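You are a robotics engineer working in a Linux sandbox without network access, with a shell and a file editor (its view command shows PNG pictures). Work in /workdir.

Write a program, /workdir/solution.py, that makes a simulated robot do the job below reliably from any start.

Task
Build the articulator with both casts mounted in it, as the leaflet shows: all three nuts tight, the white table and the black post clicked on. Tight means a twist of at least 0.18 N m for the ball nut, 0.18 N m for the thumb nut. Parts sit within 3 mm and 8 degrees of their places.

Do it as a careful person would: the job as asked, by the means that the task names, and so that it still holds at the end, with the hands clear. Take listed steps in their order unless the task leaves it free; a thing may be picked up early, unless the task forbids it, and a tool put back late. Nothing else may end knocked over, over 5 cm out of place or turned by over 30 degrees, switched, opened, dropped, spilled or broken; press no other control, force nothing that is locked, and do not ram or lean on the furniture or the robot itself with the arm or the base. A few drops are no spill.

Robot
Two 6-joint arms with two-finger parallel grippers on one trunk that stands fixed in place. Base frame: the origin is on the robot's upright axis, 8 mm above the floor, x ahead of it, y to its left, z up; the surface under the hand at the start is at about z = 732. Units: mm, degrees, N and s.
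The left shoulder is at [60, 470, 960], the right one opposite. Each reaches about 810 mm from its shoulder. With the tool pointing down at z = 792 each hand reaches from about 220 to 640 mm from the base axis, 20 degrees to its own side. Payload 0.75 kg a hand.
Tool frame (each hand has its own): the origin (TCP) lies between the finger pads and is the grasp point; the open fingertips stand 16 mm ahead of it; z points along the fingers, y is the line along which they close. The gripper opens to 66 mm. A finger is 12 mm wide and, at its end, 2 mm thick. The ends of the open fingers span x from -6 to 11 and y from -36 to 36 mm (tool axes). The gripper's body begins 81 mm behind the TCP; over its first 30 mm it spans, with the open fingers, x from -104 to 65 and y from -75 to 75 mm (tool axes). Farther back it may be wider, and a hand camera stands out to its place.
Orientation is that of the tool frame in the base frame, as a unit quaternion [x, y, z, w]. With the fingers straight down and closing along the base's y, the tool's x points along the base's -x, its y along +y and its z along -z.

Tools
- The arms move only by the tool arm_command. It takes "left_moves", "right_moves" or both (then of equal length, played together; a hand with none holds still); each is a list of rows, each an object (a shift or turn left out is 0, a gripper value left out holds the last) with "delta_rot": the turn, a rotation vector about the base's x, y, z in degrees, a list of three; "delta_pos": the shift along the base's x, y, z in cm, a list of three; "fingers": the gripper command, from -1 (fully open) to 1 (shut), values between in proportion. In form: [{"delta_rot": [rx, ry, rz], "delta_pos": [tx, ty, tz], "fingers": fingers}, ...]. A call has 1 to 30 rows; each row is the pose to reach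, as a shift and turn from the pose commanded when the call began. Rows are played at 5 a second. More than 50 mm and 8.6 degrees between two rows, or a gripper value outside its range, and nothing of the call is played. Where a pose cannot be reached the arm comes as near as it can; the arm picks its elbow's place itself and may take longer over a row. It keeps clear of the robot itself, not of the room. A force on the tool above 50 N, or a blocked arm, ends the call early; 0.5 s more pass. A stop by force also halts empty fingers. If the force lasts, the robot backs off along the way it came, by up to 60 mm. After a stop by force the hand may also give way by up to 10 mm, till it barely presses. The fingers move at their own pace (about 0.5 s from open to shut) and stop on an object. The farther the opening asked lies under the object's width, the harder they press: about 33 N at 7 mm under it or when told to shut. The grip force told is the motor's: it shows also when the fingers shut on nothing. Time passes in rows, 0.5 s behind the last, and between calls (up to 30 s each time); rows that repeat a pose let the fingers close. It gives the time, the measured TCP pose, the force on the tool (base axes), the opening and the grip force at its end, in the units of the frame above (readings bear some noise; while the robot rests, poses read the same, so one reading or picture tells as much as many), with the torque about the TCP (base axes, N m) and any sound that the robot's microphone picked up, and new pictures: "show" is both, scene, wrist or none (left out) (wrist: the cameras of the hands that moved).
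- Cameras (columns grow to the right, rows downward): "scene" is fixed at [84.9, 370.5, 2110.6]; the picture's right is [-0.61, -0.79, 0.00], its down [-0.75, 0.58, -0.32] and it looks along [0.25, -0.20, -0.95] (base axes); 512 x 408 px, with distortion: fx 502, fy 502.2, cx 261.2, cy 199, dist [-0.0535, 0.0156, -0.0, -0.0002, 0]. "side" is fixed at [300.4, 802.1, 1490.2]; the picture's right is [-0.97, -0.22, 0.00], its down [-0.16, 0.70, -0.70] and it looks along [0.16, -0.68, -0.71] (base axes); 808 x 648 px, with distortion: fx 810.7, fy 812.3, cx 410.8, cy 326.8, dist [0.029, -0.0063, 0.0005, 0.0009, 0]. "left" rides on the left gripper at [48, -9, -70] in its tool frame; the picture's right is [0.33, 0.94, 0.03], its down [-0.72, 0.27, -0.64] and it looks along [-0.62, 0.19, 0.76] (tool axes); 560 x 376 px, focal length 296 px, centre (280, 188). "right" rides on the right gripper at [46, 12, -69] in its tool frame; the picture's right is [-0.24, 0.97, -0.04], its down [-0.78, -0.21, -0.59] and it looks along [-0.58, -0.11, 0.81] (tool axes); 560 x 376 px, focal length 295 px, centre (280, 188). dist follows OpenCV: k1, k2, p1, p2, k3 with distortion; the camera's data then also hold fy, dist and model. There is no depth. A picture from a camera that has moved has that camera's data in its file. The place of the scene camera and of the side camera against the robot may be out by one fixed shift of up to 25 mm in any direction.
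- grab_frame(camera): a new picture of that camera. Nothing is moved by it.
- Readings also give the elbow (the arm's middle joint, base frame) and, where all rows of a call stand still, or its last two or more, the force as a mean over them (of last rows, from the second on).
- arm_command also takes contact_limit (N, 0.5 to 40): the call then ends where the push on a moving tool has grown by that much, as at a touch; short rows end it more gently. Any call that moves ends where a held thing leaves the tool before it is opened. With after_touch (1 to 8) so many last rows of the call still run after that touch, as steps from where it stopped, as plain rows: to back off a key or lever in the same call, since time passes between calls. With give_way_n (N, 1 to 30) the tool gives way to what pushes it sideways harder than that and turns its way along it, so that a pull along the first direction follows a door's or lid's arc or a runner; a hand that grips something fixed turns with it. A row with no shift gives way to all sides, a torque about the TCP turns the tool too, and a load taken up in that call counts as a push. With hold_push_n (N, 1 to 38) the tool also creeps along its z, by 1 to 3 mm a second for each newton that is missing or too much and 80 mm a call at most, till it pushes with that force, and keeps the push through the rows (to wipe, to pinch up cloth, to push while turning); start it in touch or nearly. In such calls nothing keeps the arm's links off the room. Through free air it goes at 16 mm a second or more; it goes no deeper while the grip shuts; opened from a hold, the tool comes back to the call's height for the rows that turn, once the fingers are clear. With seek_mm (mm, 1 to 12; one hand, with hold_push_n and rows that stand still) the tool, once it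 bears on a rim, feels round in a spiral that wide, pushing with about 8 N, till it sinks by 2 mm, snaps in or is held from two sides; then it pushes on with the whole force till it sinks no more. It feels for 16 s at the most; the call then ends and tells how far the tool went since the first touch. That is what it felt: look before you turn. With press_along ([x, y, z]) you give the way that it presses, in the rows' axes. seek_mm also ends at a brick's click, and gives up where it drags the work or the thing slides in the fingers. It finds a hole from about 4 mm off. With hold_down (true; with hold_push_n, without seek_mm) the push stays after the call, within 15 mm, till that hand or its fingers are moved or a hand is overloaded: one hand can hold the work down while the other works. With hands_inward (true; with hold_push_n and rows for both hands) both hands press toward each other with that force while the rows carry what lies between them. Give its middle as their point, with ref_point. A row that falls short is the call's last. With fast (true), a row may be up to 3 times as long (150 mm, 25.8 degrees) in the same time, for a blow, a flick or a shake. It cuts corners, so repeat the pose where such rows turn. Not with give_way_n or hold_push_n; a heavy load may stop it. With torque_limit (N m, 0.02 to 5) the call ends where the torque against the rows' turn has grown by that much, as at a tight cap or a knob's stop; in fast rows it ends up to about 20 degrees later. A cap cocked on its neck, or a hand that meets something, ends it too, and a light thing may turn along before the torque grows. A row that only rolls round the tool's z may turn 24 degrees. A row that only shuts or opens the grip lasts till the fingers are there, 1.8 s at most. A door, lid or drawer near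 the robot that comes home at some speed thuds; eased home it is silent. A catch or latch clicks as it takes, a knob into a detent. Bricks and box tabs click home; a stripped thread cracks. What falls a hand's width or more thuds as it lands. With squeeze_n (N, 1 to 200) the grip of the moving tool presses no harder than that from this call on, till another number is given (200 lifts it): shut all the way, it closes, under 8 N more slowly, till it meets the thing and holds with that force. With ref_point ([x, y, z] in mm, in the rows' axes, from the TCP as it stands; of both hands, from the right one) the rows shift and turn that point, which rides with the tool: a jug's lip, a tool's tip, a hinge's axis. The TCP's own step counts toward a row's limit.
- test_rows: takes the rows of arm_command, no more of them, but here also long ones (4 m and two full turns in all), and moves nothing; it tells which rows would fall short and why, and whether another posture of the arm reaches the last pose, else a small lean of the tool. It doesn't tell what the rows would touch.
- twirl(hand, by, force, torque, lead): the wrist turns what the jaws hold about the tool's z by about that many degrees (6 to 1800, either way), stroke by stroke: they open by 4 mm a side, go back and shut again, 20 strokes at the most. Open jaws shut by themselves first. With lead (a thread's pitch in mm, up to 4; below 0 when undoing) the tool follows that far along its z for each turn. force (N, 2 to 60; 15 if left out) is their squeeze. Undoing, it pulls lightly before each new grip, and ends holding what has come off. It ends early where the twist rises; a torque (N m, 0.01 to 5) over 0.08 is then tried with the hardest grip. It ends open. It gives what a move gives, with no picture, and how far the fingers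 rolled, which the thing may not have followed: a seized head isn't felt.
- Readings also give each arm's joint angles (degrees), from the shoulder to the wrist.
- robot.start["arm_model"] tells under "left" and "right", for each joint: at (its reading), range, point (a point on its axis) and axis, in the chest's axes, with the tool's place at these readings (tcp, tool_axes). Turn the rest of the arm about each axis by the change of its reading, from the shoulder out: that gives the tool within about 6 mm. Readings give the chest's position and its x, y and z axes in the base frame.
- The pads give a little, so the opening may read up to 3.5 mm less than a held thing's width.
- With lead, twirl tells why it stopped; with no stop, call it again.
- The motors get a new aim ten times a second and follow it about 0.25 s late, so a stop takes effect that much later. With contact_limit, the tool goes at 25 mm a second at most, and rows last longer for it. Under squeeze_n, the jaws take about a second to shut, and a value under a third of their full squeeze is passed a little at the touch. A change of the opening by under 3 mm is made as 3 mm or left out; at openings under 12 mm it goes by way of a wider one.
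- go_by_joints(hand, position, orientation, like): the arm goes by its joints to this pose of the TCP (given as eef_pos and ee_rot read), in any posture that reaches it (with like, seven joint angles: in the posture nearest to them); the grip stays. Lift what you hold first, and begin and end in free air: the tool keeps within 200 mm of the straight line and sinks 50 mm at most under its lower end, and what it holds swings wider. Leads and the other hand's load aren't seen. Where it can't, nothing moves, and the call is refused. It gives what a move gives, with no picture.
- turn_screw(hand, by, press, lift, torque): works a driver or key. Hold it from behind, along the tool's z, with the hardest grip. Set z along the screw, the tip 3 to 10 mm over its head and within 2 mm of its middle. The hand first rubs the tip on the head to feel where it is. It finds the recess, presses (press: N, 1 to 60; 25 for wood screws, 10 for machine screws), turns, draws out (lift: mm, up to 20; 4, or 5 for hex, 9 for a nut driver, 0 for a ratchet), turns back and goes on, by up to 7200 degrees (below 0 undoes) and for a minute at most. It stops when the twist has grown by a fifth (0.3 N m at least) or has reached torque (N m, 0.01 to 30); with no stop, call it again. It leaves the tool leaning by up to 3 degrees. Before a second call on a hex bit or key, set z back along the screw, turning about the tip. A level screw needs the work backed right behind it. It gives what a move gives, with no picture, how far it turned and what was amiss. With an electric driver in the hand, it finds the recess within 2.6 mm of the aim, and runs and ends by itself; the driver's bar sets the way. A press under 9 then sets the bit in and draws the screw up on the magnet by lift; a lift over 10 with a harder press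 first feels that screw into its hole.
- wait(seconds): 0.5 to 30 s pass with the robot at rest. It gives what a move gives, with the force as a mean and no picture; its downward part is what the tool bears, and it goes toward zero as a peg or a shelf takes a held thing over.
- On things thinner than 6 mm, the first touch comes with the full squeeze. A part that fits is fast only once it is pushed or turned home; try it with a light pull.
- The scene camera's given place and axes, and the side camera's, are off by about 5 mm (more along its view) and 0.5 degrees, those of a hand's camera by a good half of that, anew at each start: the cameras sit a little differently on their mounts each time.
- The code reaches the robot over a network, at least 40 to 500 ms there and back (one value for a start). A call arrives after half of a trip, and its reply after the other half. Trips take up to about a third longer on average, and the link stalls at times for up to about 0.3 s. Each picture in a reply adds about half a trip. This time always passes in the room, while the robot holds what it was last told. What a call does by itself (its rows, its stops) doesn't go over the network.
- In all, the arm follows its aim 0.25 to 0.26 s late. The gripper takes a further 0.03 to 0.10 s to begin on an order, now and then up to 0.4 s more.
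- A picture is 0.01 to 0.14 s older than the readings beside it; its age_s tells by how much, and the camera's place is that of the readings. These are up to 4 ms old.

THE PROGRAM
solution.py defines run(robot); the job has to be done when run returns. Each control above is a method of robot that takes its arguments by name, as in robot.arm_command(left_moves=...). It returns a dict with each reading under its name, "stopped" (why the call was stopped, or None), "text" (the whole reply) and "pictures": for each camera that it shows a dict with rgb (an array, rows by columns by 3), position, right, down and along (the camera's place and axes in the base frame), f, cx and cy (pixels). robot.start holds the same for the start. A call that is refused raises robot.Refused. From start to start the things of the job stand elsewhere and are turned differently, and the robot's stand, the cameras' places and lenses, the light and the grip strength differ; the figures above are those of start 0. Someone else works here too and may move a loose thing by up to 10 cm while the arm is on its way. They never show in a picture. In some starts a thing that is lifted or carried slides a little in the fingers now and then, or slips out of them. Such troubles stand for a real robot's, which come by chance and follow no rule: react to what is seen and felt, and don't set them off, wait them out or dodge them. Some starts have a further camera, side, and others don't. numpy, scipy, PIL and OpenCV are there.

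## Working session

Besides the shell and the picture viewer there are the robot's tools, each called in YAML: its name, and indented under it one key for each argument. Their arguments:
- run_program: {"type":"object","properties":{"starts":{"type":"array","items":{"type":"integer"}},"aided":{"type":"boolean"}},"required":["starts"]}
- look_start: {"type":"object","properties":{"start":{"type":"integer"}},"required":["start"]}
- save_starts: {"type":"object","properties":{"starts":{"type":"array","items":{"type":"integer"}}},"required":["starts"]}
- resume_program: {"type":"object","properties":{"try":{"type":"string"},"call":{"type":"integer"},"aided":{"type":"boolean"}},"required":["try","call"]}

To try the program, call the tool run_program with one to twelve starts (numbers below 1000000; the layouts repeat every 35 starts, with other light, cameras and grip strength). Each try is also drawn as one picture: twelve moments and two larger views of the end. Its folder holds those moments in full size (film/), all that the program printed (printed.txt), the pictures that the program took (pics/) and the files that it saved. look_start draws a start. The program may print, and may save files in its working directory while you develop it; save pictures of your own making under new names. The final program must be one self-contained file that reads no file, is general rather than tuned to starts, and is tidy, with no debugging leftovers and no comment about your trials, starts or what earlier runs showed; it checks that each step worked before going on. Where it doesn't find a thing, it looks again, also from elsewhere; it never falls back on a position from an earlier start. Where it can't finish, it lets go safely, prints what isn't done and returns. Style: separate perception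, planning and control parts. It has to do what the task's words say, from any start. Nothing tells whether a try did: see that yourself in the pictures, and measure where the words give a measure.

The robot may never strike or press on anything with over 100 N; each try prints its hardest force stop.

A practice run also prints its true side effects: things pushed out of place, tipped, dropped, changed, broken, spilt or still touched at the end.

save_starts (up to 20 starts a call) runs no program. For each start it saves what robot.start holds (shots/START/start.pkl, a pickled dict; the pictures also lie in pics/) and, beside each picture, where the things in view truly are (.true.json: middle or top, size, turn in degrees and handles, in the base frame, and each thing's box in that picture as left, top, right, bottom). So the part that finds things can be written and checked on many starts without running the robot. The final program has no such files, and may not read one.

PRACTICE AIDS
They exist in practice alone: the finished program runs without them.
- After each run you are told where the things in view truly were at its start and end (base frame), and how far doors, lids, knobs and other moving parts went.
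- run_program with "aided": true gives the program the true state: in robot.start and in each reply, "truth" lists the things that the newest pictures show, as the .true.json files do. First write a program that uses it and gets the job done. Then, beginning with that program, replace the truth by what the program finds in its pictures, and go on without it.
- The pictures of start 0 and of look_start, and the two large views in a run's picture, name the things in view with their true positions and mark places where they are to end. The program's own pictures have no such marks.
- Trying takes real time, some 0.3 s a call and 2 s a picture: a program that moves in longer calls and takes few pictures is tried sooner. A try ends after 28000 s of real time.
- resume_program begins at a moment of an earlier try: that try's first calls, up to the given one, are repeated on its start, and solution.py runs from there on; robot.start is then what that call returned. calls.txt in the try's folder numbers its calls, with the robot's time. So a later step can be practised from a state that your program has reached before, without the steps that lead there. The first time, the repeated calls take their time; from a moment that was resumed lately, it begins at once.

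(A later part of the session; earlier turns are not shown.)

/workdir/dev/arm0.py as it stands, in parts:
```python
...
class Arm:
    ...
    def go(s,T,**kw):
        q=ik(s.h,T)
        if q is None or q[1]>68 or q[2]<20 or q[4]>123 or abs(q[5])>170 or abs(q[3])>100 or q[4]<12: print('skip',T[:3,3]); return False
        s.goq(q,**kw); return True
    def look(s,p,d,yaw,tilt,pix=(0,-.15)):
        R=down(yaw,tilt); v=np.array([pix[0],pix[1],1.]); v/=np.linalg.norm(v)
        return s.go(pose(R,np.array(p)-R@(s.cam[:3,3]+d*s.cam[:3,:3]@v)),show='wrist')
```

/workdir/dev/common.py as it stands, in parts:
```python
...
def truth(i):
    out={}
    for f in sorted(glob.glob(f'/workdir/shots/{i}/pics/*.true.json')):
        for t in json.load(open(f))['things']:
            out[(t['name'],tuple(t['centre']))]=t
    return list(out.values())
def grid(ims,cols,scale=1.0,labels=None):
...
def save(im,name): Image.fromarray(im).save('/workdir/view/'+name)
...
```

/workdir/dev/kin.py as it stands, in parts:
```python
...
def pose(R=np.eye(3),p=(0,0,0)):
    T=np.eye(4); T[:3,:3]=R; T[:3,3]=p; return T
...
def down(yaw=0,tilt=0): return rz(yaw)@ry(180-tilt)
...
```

View /workdir/view/a.png

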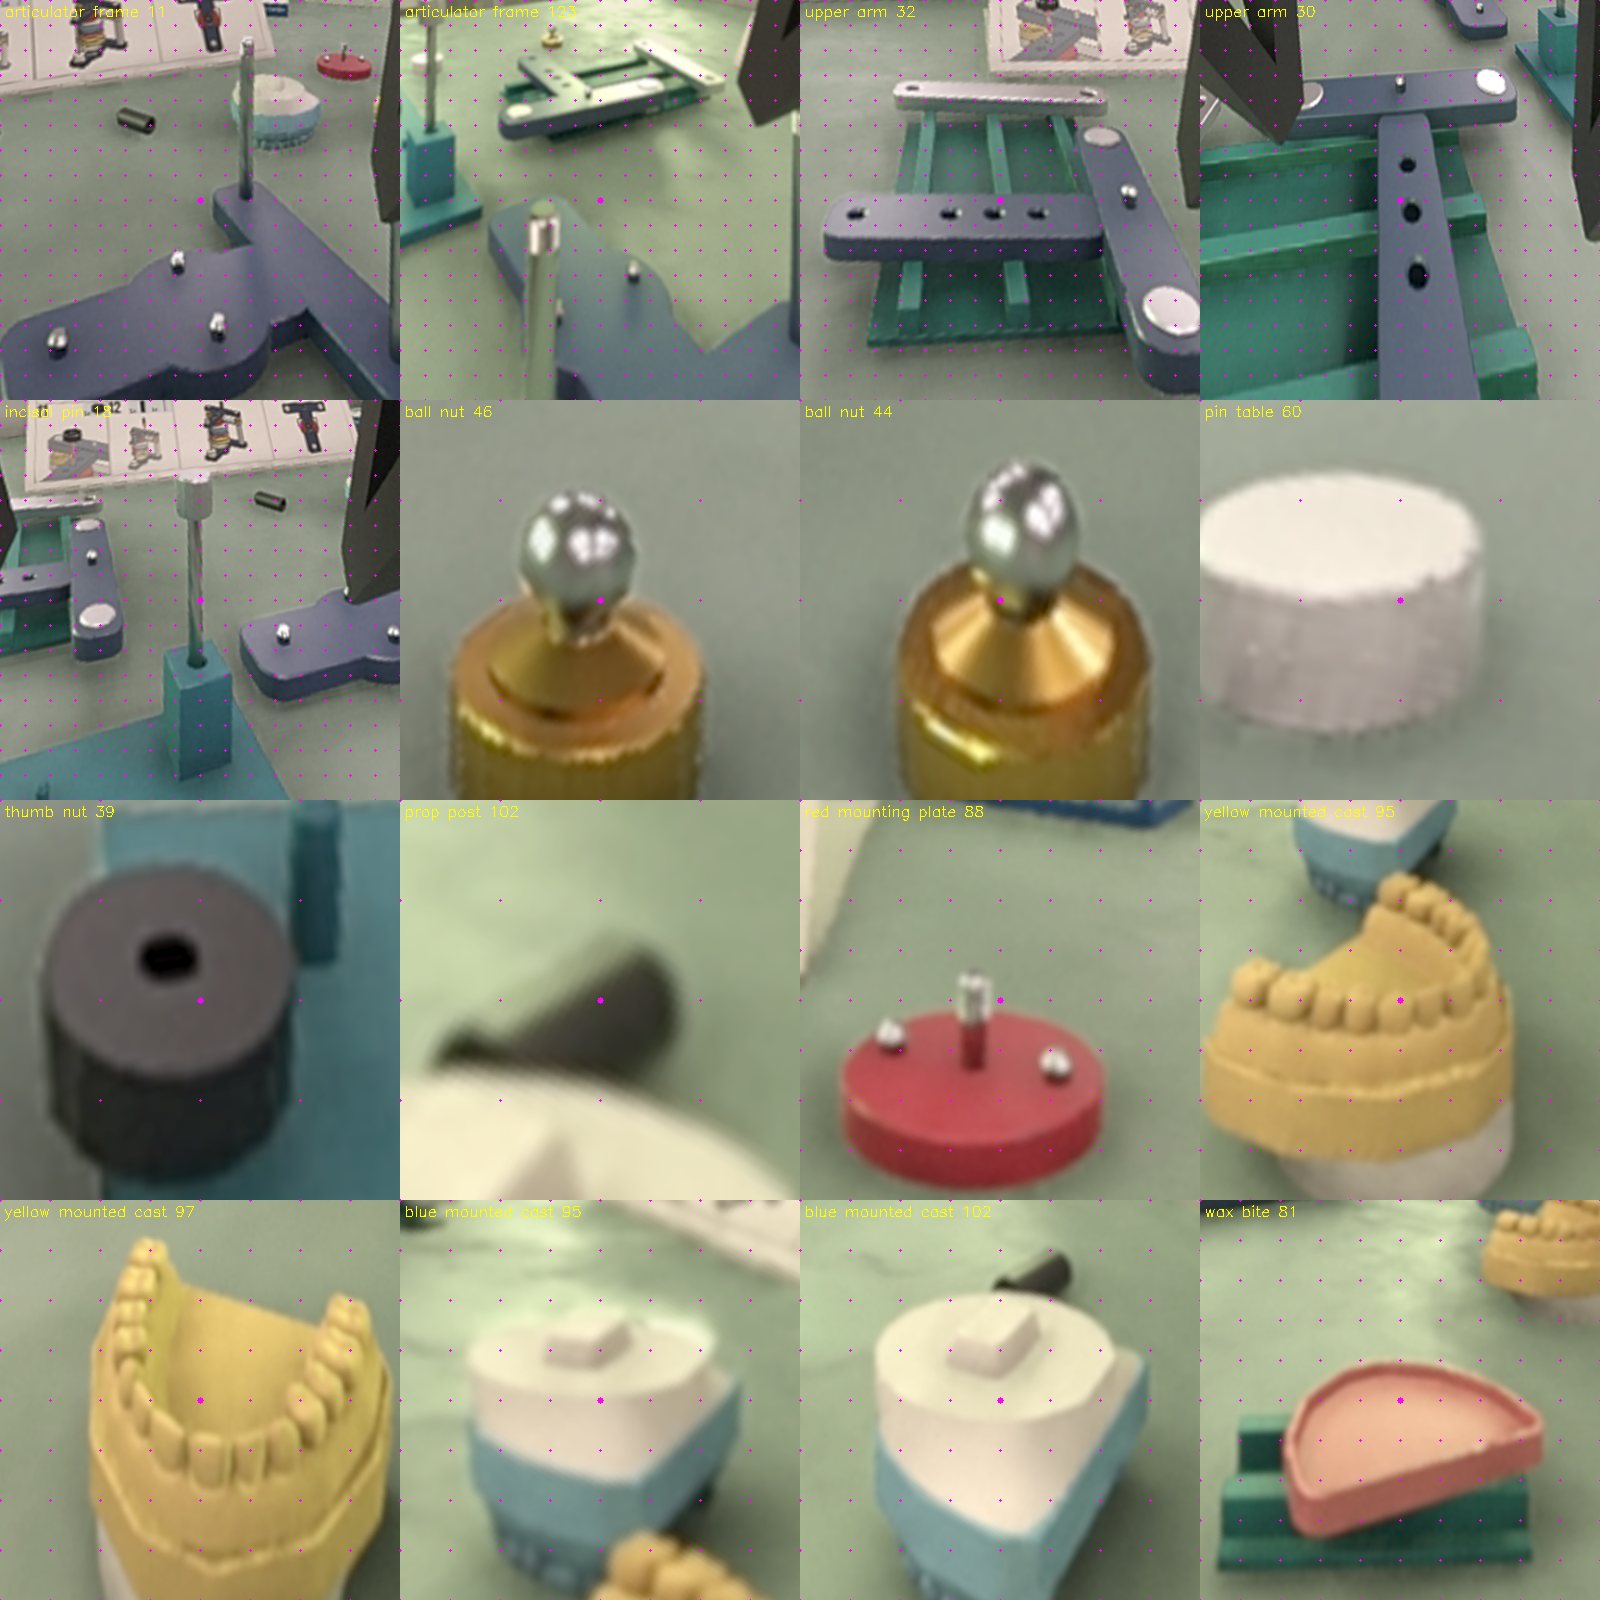

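View /workdir/view/b.png

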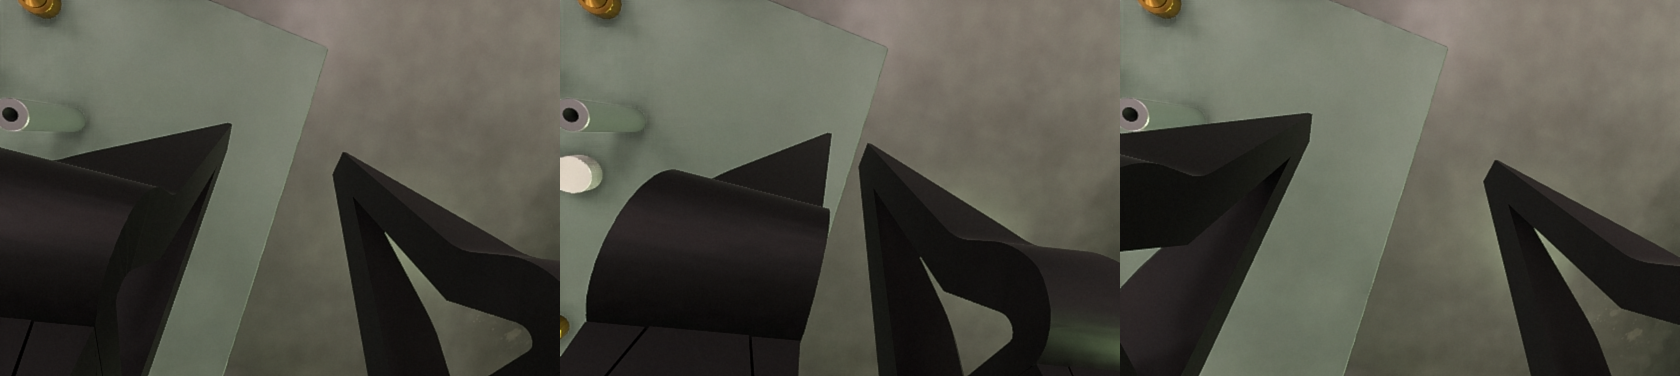

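```bash
cd /workdir/dev && cat > ../solution.py <<'EOF'
import sys; sys.path.insert(0,'/workdir/dev')
from arm0 import *
def run(robot):
    L, R = Arm(robot, 'left'), Arm(robot, 'right'); out=[]
    R.go(pose(down(),[330,-400,1000]))
    for A,B,sg in ((L,R,1),(R,L,-1)):
        B.go(pose(down(sg*40),[330,-sg*300,950]))
        A.go(pose(down(),[350,sg*60,890]))
        for tilt,d,z in ((25,170,915),(50,190,925),(15,240,945)):
            B.look([350,sg*60,z],d,sg*62,tilt)
            for yaw,f in ((-205,-1),(-160,0),(-118,-1),(-70,.5),(-28,-.5),(15,-1),(62,0)):
                A.go(pose(down(sg*yaw),[350,sg*60,890]))
                o=robot.arm_command(**{A.h+'_moves':[dict(fingers=f)]*2,B.h+'_moves':[{}]*2},show='wrist'); out.append(o)
        B.go(pose(down(sg*40),[330,-sg*300,950]))
    print(list(o['pictures']))
    pickle.dump(out,open('log.pkl','wb'))
EOF
```

```text
(no output)
```

run_program:
  starts: [21]

```text
start 21: the program ran to its end; ended at 173 s after 99 calls; force stops 0; side effects: none; picture: runs/009_start21/film.png
truly, at the start (base frame, mm): articulator frame middle [439.0, -8.0, 781.0], turned 174.0 degrees; column middle [440.0, 351.0, 764.0], turned 107.0 degrees; column middle [328.0, -32.0, 764.0], turned -35.0 degrees; cross bar middle [663.0, 150.0, 751.0], turned 76.0 degrees; black mounting plate middle [457.0, -418.0, 739.0], turned -35.0 degrees; yellow mounted cast middle [498.0, -241.0, 750.0], turned 18.0 degrees; wax bite middle [372.0, -299.0, 752.0], turned 170.0 degrees; blue mounted cast middle [557.0, -143.0, 753.0], turned -148.0 degrees; red mounting plate middle [628.0, -294.0, 745.0], turned -27.0 degrees; upper arm middle [546.0, 175.0, 756.0], turned 170.0 degrees; incisal pin middle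 [415.0, 109.0, 796.0], turned -95.0 degrees; ball nut middle [358.0, 320.0, 744.0], turned 169.0 degrees; ball nut middle [635.0, 313.0, 744.0], turned 99.0 degrees; pin table middle [492.0, 320.0, 738.0], turned -17.0 degrees; thumb nut middle [412.0, 271.0, 748.0], turned -116.0 degrees; prop post middle [618.0, -66.0, 738.0], turned 22.0 degrees
truly, at the end (base frame, mm): articulator frame middle [439.0, -8.0, 781.0], turned 174.0 degrees; column middle [440.0, 351.0, 764.0], turned 107.0 degrees; column middle [328.0, -32.0, 764.0], turned -35.0 degrees; cross bar middle [663.0, 150.0, 751.0], turned 76.0 degrees; black mounting plate middle [457.0, -418.0, 739.0], turned -35.0 degrees; yellow mounted cast middle [498.0, -241.0, 750.0], turned 18.0 degrees; wax bite middle [372.0, -299.0, 752.0], turned 170.0 degrees; blue mounted cast middle [557.0, -143.0, 753.0], turned -148.0 degrees; red mounting plate middle [628.0, -294.0, 745.0], turned -27.0 degrees; upper arm middle [546.0, 175.0, 756.0], turned 170.0 degrees; incisal pin middle [415.0, 109.0, 796.0], turned -95.0 degrees; ball nut middle [358.0, 320.0, 744.0], turned 169.0 degrees; ball nut middle [635.0, 313.0, 744.0], turned 99.0 degrees; pin table middle [492.0, 320.0, 738.0], turned -17.0 degrees; thumb nut middle [412.0, 271.0, 748.0], turned -116.0 degrees; prop post middle [618.0, -66.0, 738.0], turned 22.0 degrees
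 33.0
left_eef_pos: [346.1, 61.5, 889.1]
left_ee_rot: [-0.092, 0.996, 0.0, 0.002]
left_ft_force: [-1.8, 0.2, 2.9]
left_torque: [-0.38, -0.19, -0.16]
left_gripper_width: 33.0
left_grip_force: 0.1
left_joint angles: [55.1, 32.9, 0.0, 74.8, -0.1, 72.4, 65.6]
left_elbow: [181.9, 296.0, 1179.9]
le
STOP time_s: 35.2
left_eef_pos: [346.9, 61.9, 889.0]
left_ee_rot: [-0.092, 0.996, 0.001, 0.003]
left_ft_force: [-2.1, 1.6, 2.3]
left_torque: [-0.24, -0.13, -0.09]
left_gripper_width: 66.0
left_grip_force: 0.0
left_joint angles: [55.1, 32.9, 0.0, 74.8, -0.4, 72.4, 65.7]
left_elbow: [181.9, 296.0, 1179.9]

STOP time_s: 37.9
left_eef_pos: [346.2, 63.4, 889.1]
left_ee_rot: [-0.226, 0.974, 0.006, 0.005]
left_ft_force: [-4.2, 6.2, 0.7]
left_torque: [-0.76, -0.57, -0.72]
left_gripper_width: 16.2
left_grip_force: 0.1
left_joint angles: [55.2, 32.9, 0.0, 74.8, -0.8, 72.8, 81.4]
left_elbow: [182.0, 295.0, 1180.0]

STOP time_s: 40.0
left_eef_pos: [346.3, 63.5, 889.1]
left_ee_rot: [-0.229, 0.973, 0.006, 0.006]
left_ft_force: [-5.3, 4.9, 2.5]
left_torque: [-0.54, -0.61, -0.59]
left_gripper_width: 49.2
left_grip_force: 0.1
left_joint angles: [55.2, 32.9, 0.0, 74.8, -0.9, 72.8, 81.9]
left_elbow: [182.0, 295.0, 1180.0]

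STOP time_s: 90.7
left_eef_pos: [278.9, -22.6, 976.6]
left_ee_rot: [0.421, 0.881, -0.152, 0.155]
left_ft_force: [0.6, 0.1, -0.9]
left_torque: [-0.16, 0.0, -0.02]
left_gripper_width: 33.0
left_grip_force: 0.1
left_joint angles: [65.3, 20.6, 0.0, 81.3, 2.4, 53.1, 13.2]
left_elbow: [127.0, 323.0, 1220.0]
ri
STOP time_s: 109.4
left_eef_pos: [279.0, -22.5, 976.6]
left_ee_rot: [0.42, 0.881, -0.152, 0.155]
left_ft_force: [-0.6, -0.6, -0.5]
left_torque: [-0.17, 0.02, 0.03]
left_gripper_width: 33.0
left_grip_force: 0.1
left_joint angles: [65.3, 20.6, 0.0, 81.3, 2.4, 53.1, 13.2]
left_elbow: [127.0, 323.0, 1220.0]

skip [291.0752089   21.3579857  961.27220668]
STOP time_s: 118.7
left_eef_pos: [259.6, -30.6, 977.1]
left_ee_rot: [0.44, 0.872, -0.156, 0.149]
left_ft_force: [0.3, 7.3, 0.6]
left_torque: [-0.36, -0.14, 0.39]
left_gripper_width: 33.6
left_grip_force: 2.6
left_joint angles: [67.3, 20.6, 0.0, 81.3, 3.1, 53.3, 12.4]
left_elbow: [122.1, 321.1, 1220.2]
ri
STOP time_s: 137.9
left_eef_pos: [253.2, -33.6, 977.4]
left_ee_rot: [0.452, 0.865, -0.158, 0.15]
left_ft_force: [-0.4, 1.0, 0.8]
left_torque: [0.28, 0.1, 0.0]
left_gripper_width: 33.0
left_grip_force: 0.1
left_joint angles: [68.0, 20.6, 0.0, 81.3, 3.3, 53.2, 11.3]
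left_elbow: [119.9, 319.9, 1220.0]
right
['right', 'left']
```

```bash
cd /workdir && ls && ls dev runs view && cat dev/common.py dev/kin.py dev/arm0.py
```

```text
dev
pics
runs
shots
solution.py
start0
view
dev:
__pycache__
arm0.py
cal.py
cal2.py
common.py
fric.py
fric2.py
fric3.py
kin.py
maps.py
rect.py
sfm.py

runs:
003_start15
004_start0
005_start0
006_start0
006_start1
006_start20
007_start1
008_start21
009_start21

view:
a.png
b.png
g0.png
g1.png
g2.png
import pickle, json, numpy as np, cv2, glob, os
from PIL import Image
def start(i): return pickle.load(open(f'/workdir/shots/{i}/start.pkl','rb'))
def truth(i):
    out={}
    for f in sorted(glob.glob(f'/workdir/shots/{i}/pics/*.true.json')):
        for t in json.load(open(f))['things']:
            out[(t['name'],tuple(t['centre']))]=t
    return list(out.values())
def grid(ims,cols,scale=1.0,labels=None):
    ims=[cv2.resize(np.ascontiguousarray(i),None,fx=scale,fy=scale,interpolation=cv2.INTER_CUBIC if scale>1 else cv2.INTER_AREA) for i in ims]
    h=max(i.shape[0] for i in ims); w=max(i.shape[1] for i in ims)
    rows=(len(ims)+cols-1)//cols
    G=np.zeros((rows*h,cols*w,3),np.uint8)
    for k,i in enumerate(ims):
        if labels: cv2.putText(i,str(labels[k]),(4,16),cv2.FONT_HERSHEY_SIMPLEX,0.5,(255,255,0),1)
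        G[k//cols*h:k//cols*h+i.shape[0],k%cols*w:k%cols*w+i.shape[1]]=i
    return G
def save(im,name): Image.fromarray(im).save('/workdir/view/'+name)
def pic(run,name):
    d=glob.glob(f'/workdir/runs/{run:03d}_*')[0] if isinstance(run,int) else run
    p=json.load(open(f'{d}/pics/{name}.json'))
    for k in('position','right','down','along'): p[k]=np.array(p[k])
    p['rgb']=np.array(Image.open(f'{d}/pics/{name}.png').convert('RGB')); p['name']=name
    return p
def names(run,pat='*'):
    d=glob.glob(f'/workdir/runs/{run:03d}_*')[0] if isinstance(run,int) else run
    return sorted((os.path.basename(f)[:-4] for f in glob.glob(f'{d}/pics/{pat}.png')),key=lambda n:int(n.split('_')[0]))
np.set_printoptions(precision=2,suppress=True,linewidth=200)
import numpy as np
from scipy.spatial.transform import Rotation as Rot
def rz(a):
    c,s=np.cos(np.radians(a)),np.sin(np.radians(a)); return np.array([[c,-s,0],[s,c,0],[0,0,1.]])
def ry(a):
    c,s=np.cos(np.radians(a)),np.sin(np.radians(a)); return np.array([[c,0,s],[0,1.,0],[-s,0,c]])
def rx(a):
    c,s=np.cos(np.radians(a)),np.sin(np.radians(a)); return np.array([[1.,0,0],[0,c,-s],[0,s,c]])
def pose(R=np.eye(3),p=(0,0,0)):
    T=np.eye(4); T[:3,:3]=R; T[:3,3]=p; return T
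UP=np.array([59.55,0,300.]); FORE=300.; HAND=199.8
SH={'left':np.array([60,470,960.]),'right':np.array([60,-470,960.])}
def chain(h,q):
    R1=rz(q[0]); R2=R1@ry(q[1]); R3=R2@ry(q[2]); R4=R3@rz(q[3]); R5=R4@ry(q[4]); R6=R5@rz(q[5])
    s=SH[h]; e=s+R2@UP; w=e+R3[:,2]*FORE; t=w+R6[:,2]*HAND
    return pose(R6,t),np.array([s,s,e,w,w,w]),np.array([R1[:,2],R2[:,1],R3[:,1],R4[:,2],R5[:,1],R6[:,2]])
def fk(h,q): return chain(h,q)[0]
def jac(h,q):
    T,P,A=chain(h,q)
    return np.vstack([np.cross(A,T[:3,3]-P).T,A.T])
def ik(h,T):
    w=T[:3,3]-T[:3,2]*HAND-SH[h]
    th=np.degrees(np.arctan2(w[1],w[0])); d=np.linalg.norm(w); a=np.linalg.norm(UP)
    if d>a+FORE-1: return None
    bend=np.degrees(np.arccos((d*d-a*a-FORE**2)/(2*a*FORE))); k=np.degrees(np.arctan2(UP[0],UP[2]))
    q2=np.degrees(np.arctan2(np.hypot(w[0],w[1]),w[2])-np.arccos((a*a+d*d-FORE**2)/(2*a*d)))-k
    M=(rz(th)@ry(q2+bend+k)).T@T[:3,:3]
    return np.array([th,q2,bend+k,np.degrees(np.arctan2(M[1,2],M[0,2])),np.degrees(np.arccos(np.clip(M[2,2],-1,1))),np.degrees(np.arctan2(M[2,1],-M[2,0]))])
def down(yaw=0,tilt=0): return rz(yaw)@ry(180-tilt)
def read(o,h): return pose(Rot.from_quat(o[h+'_ee_rot']).as_matrix(),o[h+'_eef_pos'])
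from kin import *
import time,pickle
class Arm:
    def __init__(s, robot, h):
        s.r, s.h = robot, h; s.log=[]
        s.upd(robot.start); s.qc=s.q.copy()
        p=robot.start['pictures'][h]
        s.cam=np.linalg.inv(s.T)@pose(np.array([p['right'],p['down'],p['along']]).T,p['position'])
    def upd(s, o):
        s.o=o; s.T=read(o,s.h); s.q=ik(s.h,s.T)
    def play(s,Q,**kw):
        T0=fk(s.h,s.qc); rows=[]
        for q in Q:
            T=fk(s.h,q)
            rows.append(dict(delta_pos=((T[:3,3]-T0[:3,3])/10).tolist(),delta_rot=Rot.from_matrix(T[:3,:3]@T0[:3,:3].T).as_rotvec(degrees=True).tolist()))
        q0=s.q
        s.upd(s.r.arm_command(**{s.h+'_moves':rows},**kw))
        s.log.append(dict(q0=q0,Q=np.array([s.qc]+list(Q)),q=s.q,W=np.r_[s.o[s.h+'_ft_force'],s.o[s.h+'_torque']],stop=s.o['stopped'],ja=s.o[s.h+'_joint angles']))
        s.qc=np.array(Q[-1])
        if s.o['stopped'] or 'short' in s.o['text']: print('STOP',s.o['text'][:300])
    def goq(s,q,**kw):
        for n in range(1,100):
            Q=[s.qc+(q-s.qc)*k/n for k in range(n+1)]; Ts=[fk(s.h,x) for x in Q]
            if all(np.linalg.norm(a[:3,3]-b[:3,3])<35 and Rot.from_matrix(a[:3,:3]@b[:3,:3].T).magnitude()<np.radians(8.3) for a,b in zip(Ts,Ts[1:])): break
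        Q=Q[1:]
        while len(Q)>30: s.play(Q[:30]); Q=Q[30:]
        s.play(Q,**kw)
    def go(s,T,**kw):
        q=ik(s.h,T)
        if q is None or q[1]>68 or q[2]<20 or q[4]>123 or abs(q[5])>170 or abs(q[3])>100 or q[4]<12: print('skip',T[:3,3]); return False
        s.goq(q,**kw); return True
    def look(s,p,d,yaw,tilt,pix=(0,-.15)):
        R=down(yaw,tilt); v=np.array([pix[0],pix[1],1.]); v/=np.linalg.norm(v)
        return s.go(pose(R,np.array(p)-R@(s.cam[:3,3]+d*s.cam[:3,:3]@v)),show='wrist')
```

View /workdir/start0/pics/000_side.png

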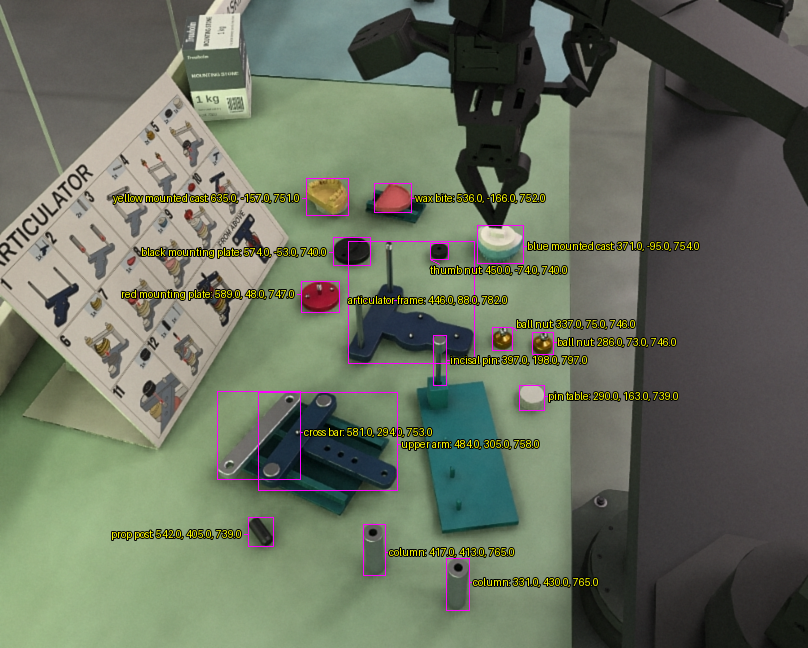

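```bash
cd /workdir/dev && cat ../solution.py && cat cal2.py && python -c "
from common import *
L=pickle.load(open('/workdir/runs/009_start21/log.pkl','rb'))
print(len(L), L[0].keys())
ims=[o['pictures']['right']['rgb'] for o in L[:21:2]]
save(grid(ims[:9],3,labels=list(range(0,21,2))),'a.png')
"
```

```text
import sys; sys.path.insert(0,'/workdir/dev')
from arm0 import *
def run(robot):
    L, R = Arm(robot, 'left'), Arm(robot, 'right'); out=[]
    R.go(pose(down(),[330,-400,1000]))
    for A,B,sg in ((L,R,1),(R,L,-1)):
        B.go(pose(down(sg*40),[330,-sg*300,950]))
        A.go(pose(down(),[350,sg*60,890]))
        for tilt,d,z in ((25,170,915),(50,190,925),(15,240,945)):
            B.look([350,sg*60,z],d,sg*62,tilt)
            for yaw,f in ((-205,-1),(-160,0),(-118,-1),(-70,.5),(-28,-.5),(15,-1),(62,0)):
                A.go(pose(down(sg*yaw),[350,sg*60,890]))
                o=robot.arm_command(**{A.h+'_moves':[dict(fingers=f)]*2,B.h+'_moves':[{}]*2},show='wrist'); out.append(o)
        B.go(pose(down(sg*40),[330,-sg*300,950]))
    print(list(o['pictures']))
    pickle.dump(out,open('log.pkl','wb'))
from common import *
from kin import *
import sys
from scipy.optimize import least_squares
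def grav(h,q):
    T,P,A=chain(h,q)
    M=[(.8,(P[1]+P[2])/2,2),(.75,(P[2]+P[3])/2,3),(.85,P[3]+T[:3,2]*95-T[:3,0]*5,6)]
    g=np.zeros(6)
    for m,c,n in M: g[:n]+=(np.cross(A,c-P)@[0,0,-9.81*m/1000])[:n]
    return g
def se(v): return pose(Rot.from_rotvec(v[3:6],degrees=True).as_matrix(),v[:3])
d='../runs/008_start21/'
V,P=pickle.load(open(d+'sfm.pkl','rb'))
print(len(V),[v['n'] for v in V])
X0={}
for h in('left','right'):
    W=[v for v in V if v['h']==h]
    X=np.array([np.linalg.inv(fk(h,v['q']))@v['T0'] for v in W]); X0[h]=pose(Rot.from_matrix(X[:,:3,:3]).mean().as_matrix(),X[:,:3,3].mean(0))
    for v in W: v['q']=ik(h,v['T0']@np.linalg.inv(X0[h])); v['g']=grav(h,v['q']); v['s']=np.tanh((v['q']-v['q0'])*2)
C=np.array([400,0,850.])
def pred(p,v):
    h=v['h']; a=p[:30] if h=='left' else p[30:60]; S=pose(p=SH[h])
    return S@se(a[:6])@np.linalg.inv(S)@fk(h,v['q']+a[12:18]+a[18:24]*v['g']+a[24:30]*v['s'])@X0[h]@se(a[6:12])
def meas(p,v):
    G=se(p[60:66]); return pose(G[:3,:3]@v['T'][:3,:3],G[:3,:3]@(v['T'][:3,3]-C)*(1+p[66]/100)+C+G[:3,3])
W=[v for v in V if v['n']>45]
def res(p,pw):
    out=[]
    for v in W:
        T=pred(p,v); M=meas(p,v)
        out+=[*(M[:3,3]-T[:3,3]),*(4*Rot.from_matrix(M[:3,:3]@T[:3,:3].T).as_rotvec(degrees=True))]
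    return np.r_[out,p*pw]
for name,g,s,b,bp in (('nobase',1e3,1,1e3,1e3),('nobase+g',1,1,1e3,1e3),('shift',1,1,1e3,.01),('all',1,1,.1,.01)):
    a=np.r_[[bp]*3,[b]*3,[.1]*3,[1]*3,[.1]*6,[g]*6,[s]*6]; pw=np.r_[a,a,[.001]*7]
    r=least_squares(res,np.zeros(67),args=(pw,),loss='soft_l1',x_scale='jac',max_nfev=15); p=r.x
    print(name,len(W),'mad',1.48*np.median(abs(r.fun[:-67].reshape(-1,6)),0),p[60:])
    for a in(p[:30],p[30:]): print('   B',a[:6],'X',a[6:12],'\n   d',a[12:18],'g',a[18:24],'s',a[24:30])
for v in V: v['Tk']=pred(p,v); v['Tm']=meas(p,v)
pickle.dump(V,open(d+'cal.pkl','wb'))
42 dict_keys(['stopped', 'text', 'time_s', 'left_eef_pos', 'left_ee_rot', 'left_ft_force', 'left_mean force', 'left_torque', 'left_gripper_width', 'left_grip_force', 'left_joint angles', 'left_elbow', 'right_eef_pos', 'right_ee_rot', 'right_ft_force', 'right_mean force', 'right_torque', 'right_gripper_width', 'right_grip_force', 'right_joint angles', 'right_elbow', "left joints allow a turn about the tool's z of", "right joints allow a turn about the tool's z of", 'chest position', 'chest axes', 'pictures'])
```

View /workdir/view/a.png

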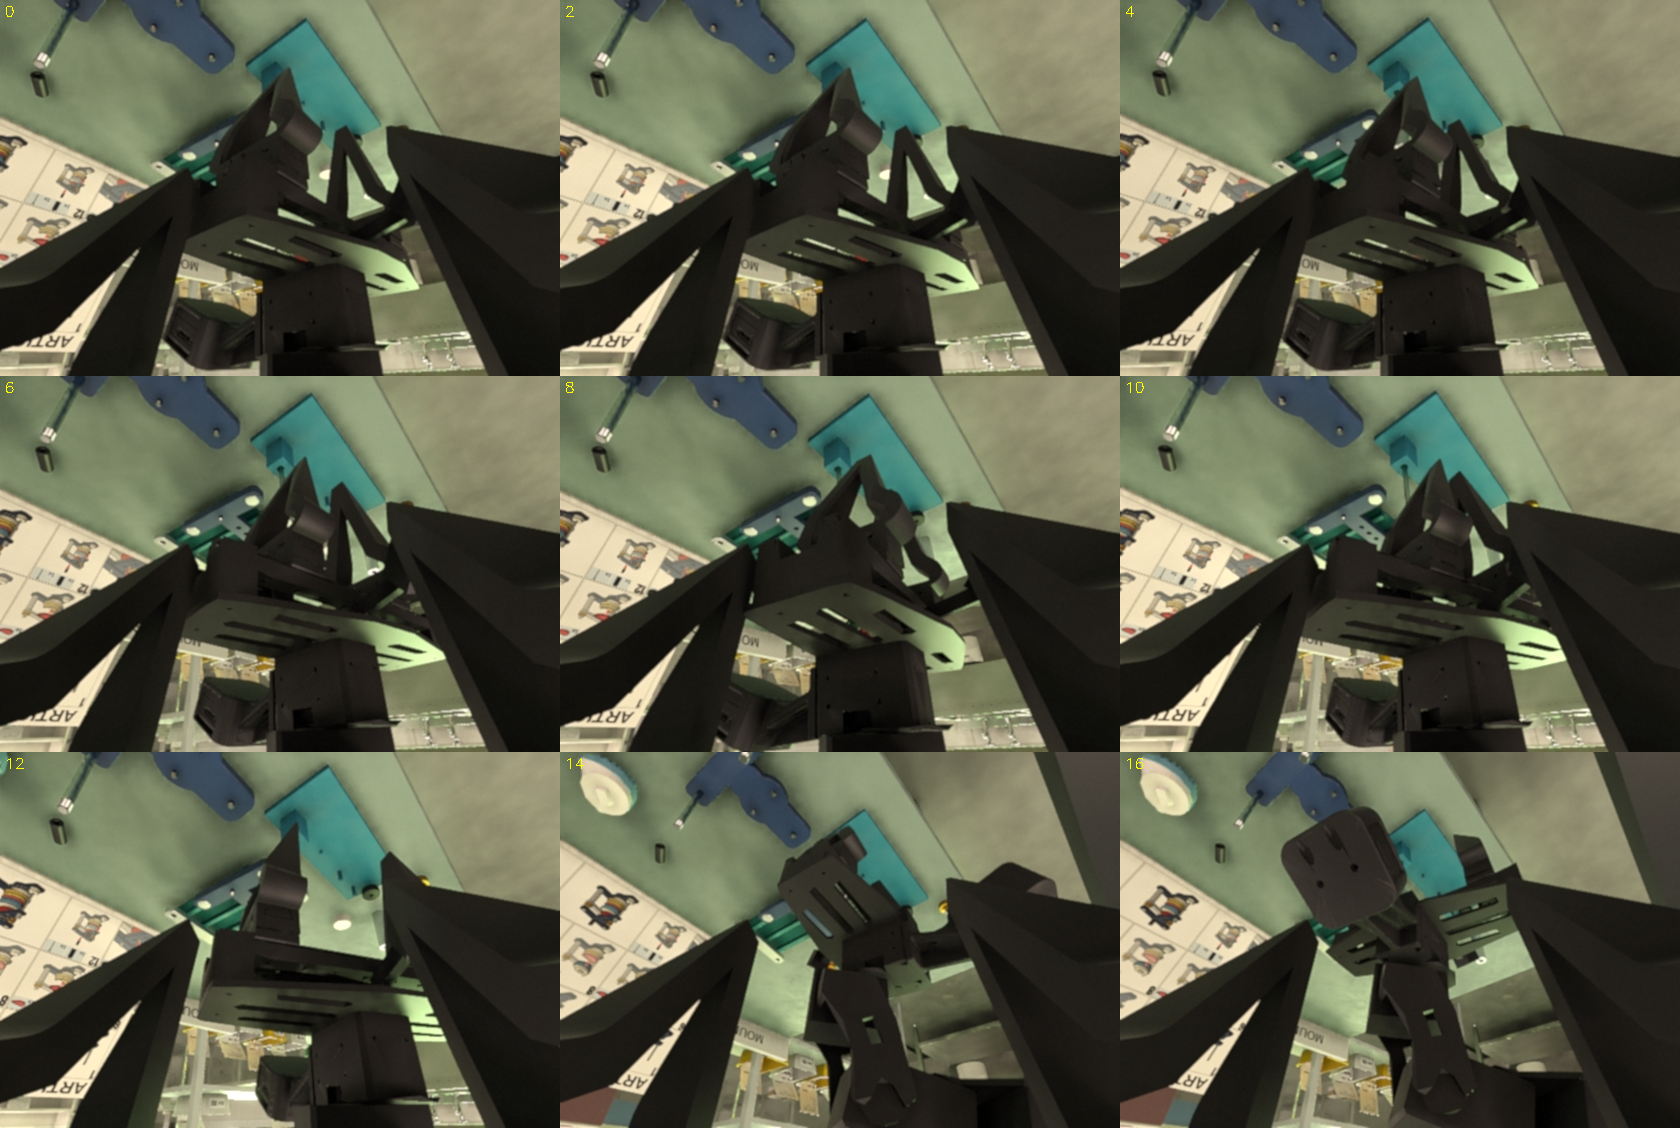

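```bash
cd /workdir/dev && cat > crops.py <<'E'
from common import *
import sys
V=pickle.load(open('../runs/008_start21/cal.pkl','rb'))
T=truth(21)
def crops(name,n,size=300,k=0):
    t=[t for t in T if t['name']==name][k]; c=np.array(t['centre'],float); r=np.linalg.norm(t['size'])/2*.9
    out=[]
    for i,v in enumerate(V):
        p=v['pic']; x=np.linalg.inv(v['Tk'])@np.r_[c,1]
        if x[2]<30: continue
        u=x[:2]/x[2]*p['f']+[p['cx'],p['cy']]; R=r/x[2]*p['f']
        if u[0]-R*.8<0 or u[0]+R*.8>560 or u[1]-R*.8<0 or u[1]>190: continue
        M=np.array([[size/2/R,0,size/2-u[0]*size/2/R],[0,size/2/R,size/2-u[1]*size/2/R]])
        out.append((-R,i,cv2.warpAffine(p['rgb'],M,(size,size),flags=cv2.INTER_CUBIC)))
    out.sort(key=lambda a:a[0]); return out[:n]
if __name__=='__main__':
    for t in T: print(t['name'],t['centre'],t['size'],t.get('yaw'),t.get('tilt'))
    print(V[0].keys())
    ims=[];lab=[]
    for nm in sys.argv[1:]:
        c=crops(nm,6,270); ims+=[(255*(a[2]/255.)**.7).astype(np.uint8) for a in c]; lab+=[a[1] for a in c]
    save(grid(ims,6,labels=lab),'a.png')
E
python crops.py 'articulator frame' 'upper arm' 'cross bar' 'column'
```

```text
articulator frame [439.0, -8.0, 781.0] [135.0, 143.0, 100.0] 174.0 0
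column [440.0, 351.0, 764.0] [19.0, 19.0, 66.0] 107.0 0
column [328.0, -32.0, 764.0] [19.0, 19.0, 66.0] -35.0 0
cross bar [663.0, 150.0, 751.0] [130.0, 21.0, 10.0] 76.0 0
black mounting plate [457.0, -418.0, 739.0] [52.0, 52.0, 15.0] -35.0 0
yellow mounted cast [498.0, -241.0, 750.0] [65.0, 48.0, 37.0] 18.0 0
wax bite [372.0, -299.0, 752.0] [64.0, 46.0, 9.0] 170.0 0
blue mounted cast [557.0, -143.0, 753.0] [65.0, 48.0, 43.0] -148.0 0
red mounting plate [628.0, -294.0, 745.0] [52.0, 52.0, 28.0] -27.0 0
upper arm [546.0, 175.0, 756.0] [134.0, 133.0, 20.0] 170.0 0
incisal pin [415.0, 109.0, 796.0] [14.0, 14.0, 110.0] -95.0 1
ball nut [358.0, 320.0, 744.0] [25.0, 25.0, 26.0] 169.0 0
ball nut [635.0, 313.0, 744.0] [25.0, 25.0, 26.0] 99.0 0
pin table [492.0, 320.0, 738.0] [29.0, 29.0, 14.0] -17.0 0
thumb nut [412.0, 271.0, 748.0] [25.0, 25.0, 15.0] -116.0 0
prop post [618.0, -66.0, 738.0] [14.0, 14.0, 30.0] 22.0 91
dict_keys(['position', 'right', 'down', 'along', 'f', 'cx', 'cy', 'age_s', 'rgb', 'h', 'q', 'q0', 'W', 'qc', 'T0', 'sz', 'T', 'n', 'g', 's', 'Tk', 'Tm'])Traceback (most recent call last):
  File "/workdir/dev/crops.py", line 21, in <module>
    c=crops(nm,6,270); ims+=[(255*(a[2]/255.)**.7).astype(np.uint8) for a in c]; lab+=[a[1] for a in c]
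  File "/workdir/dev/crops.py", line 9, in crops
    p=v['pic']; x=np.linalg.inv(v['Tk'])@np.r_[c,1]
      ~^^^^^^^
KeyError: 'pic'
```

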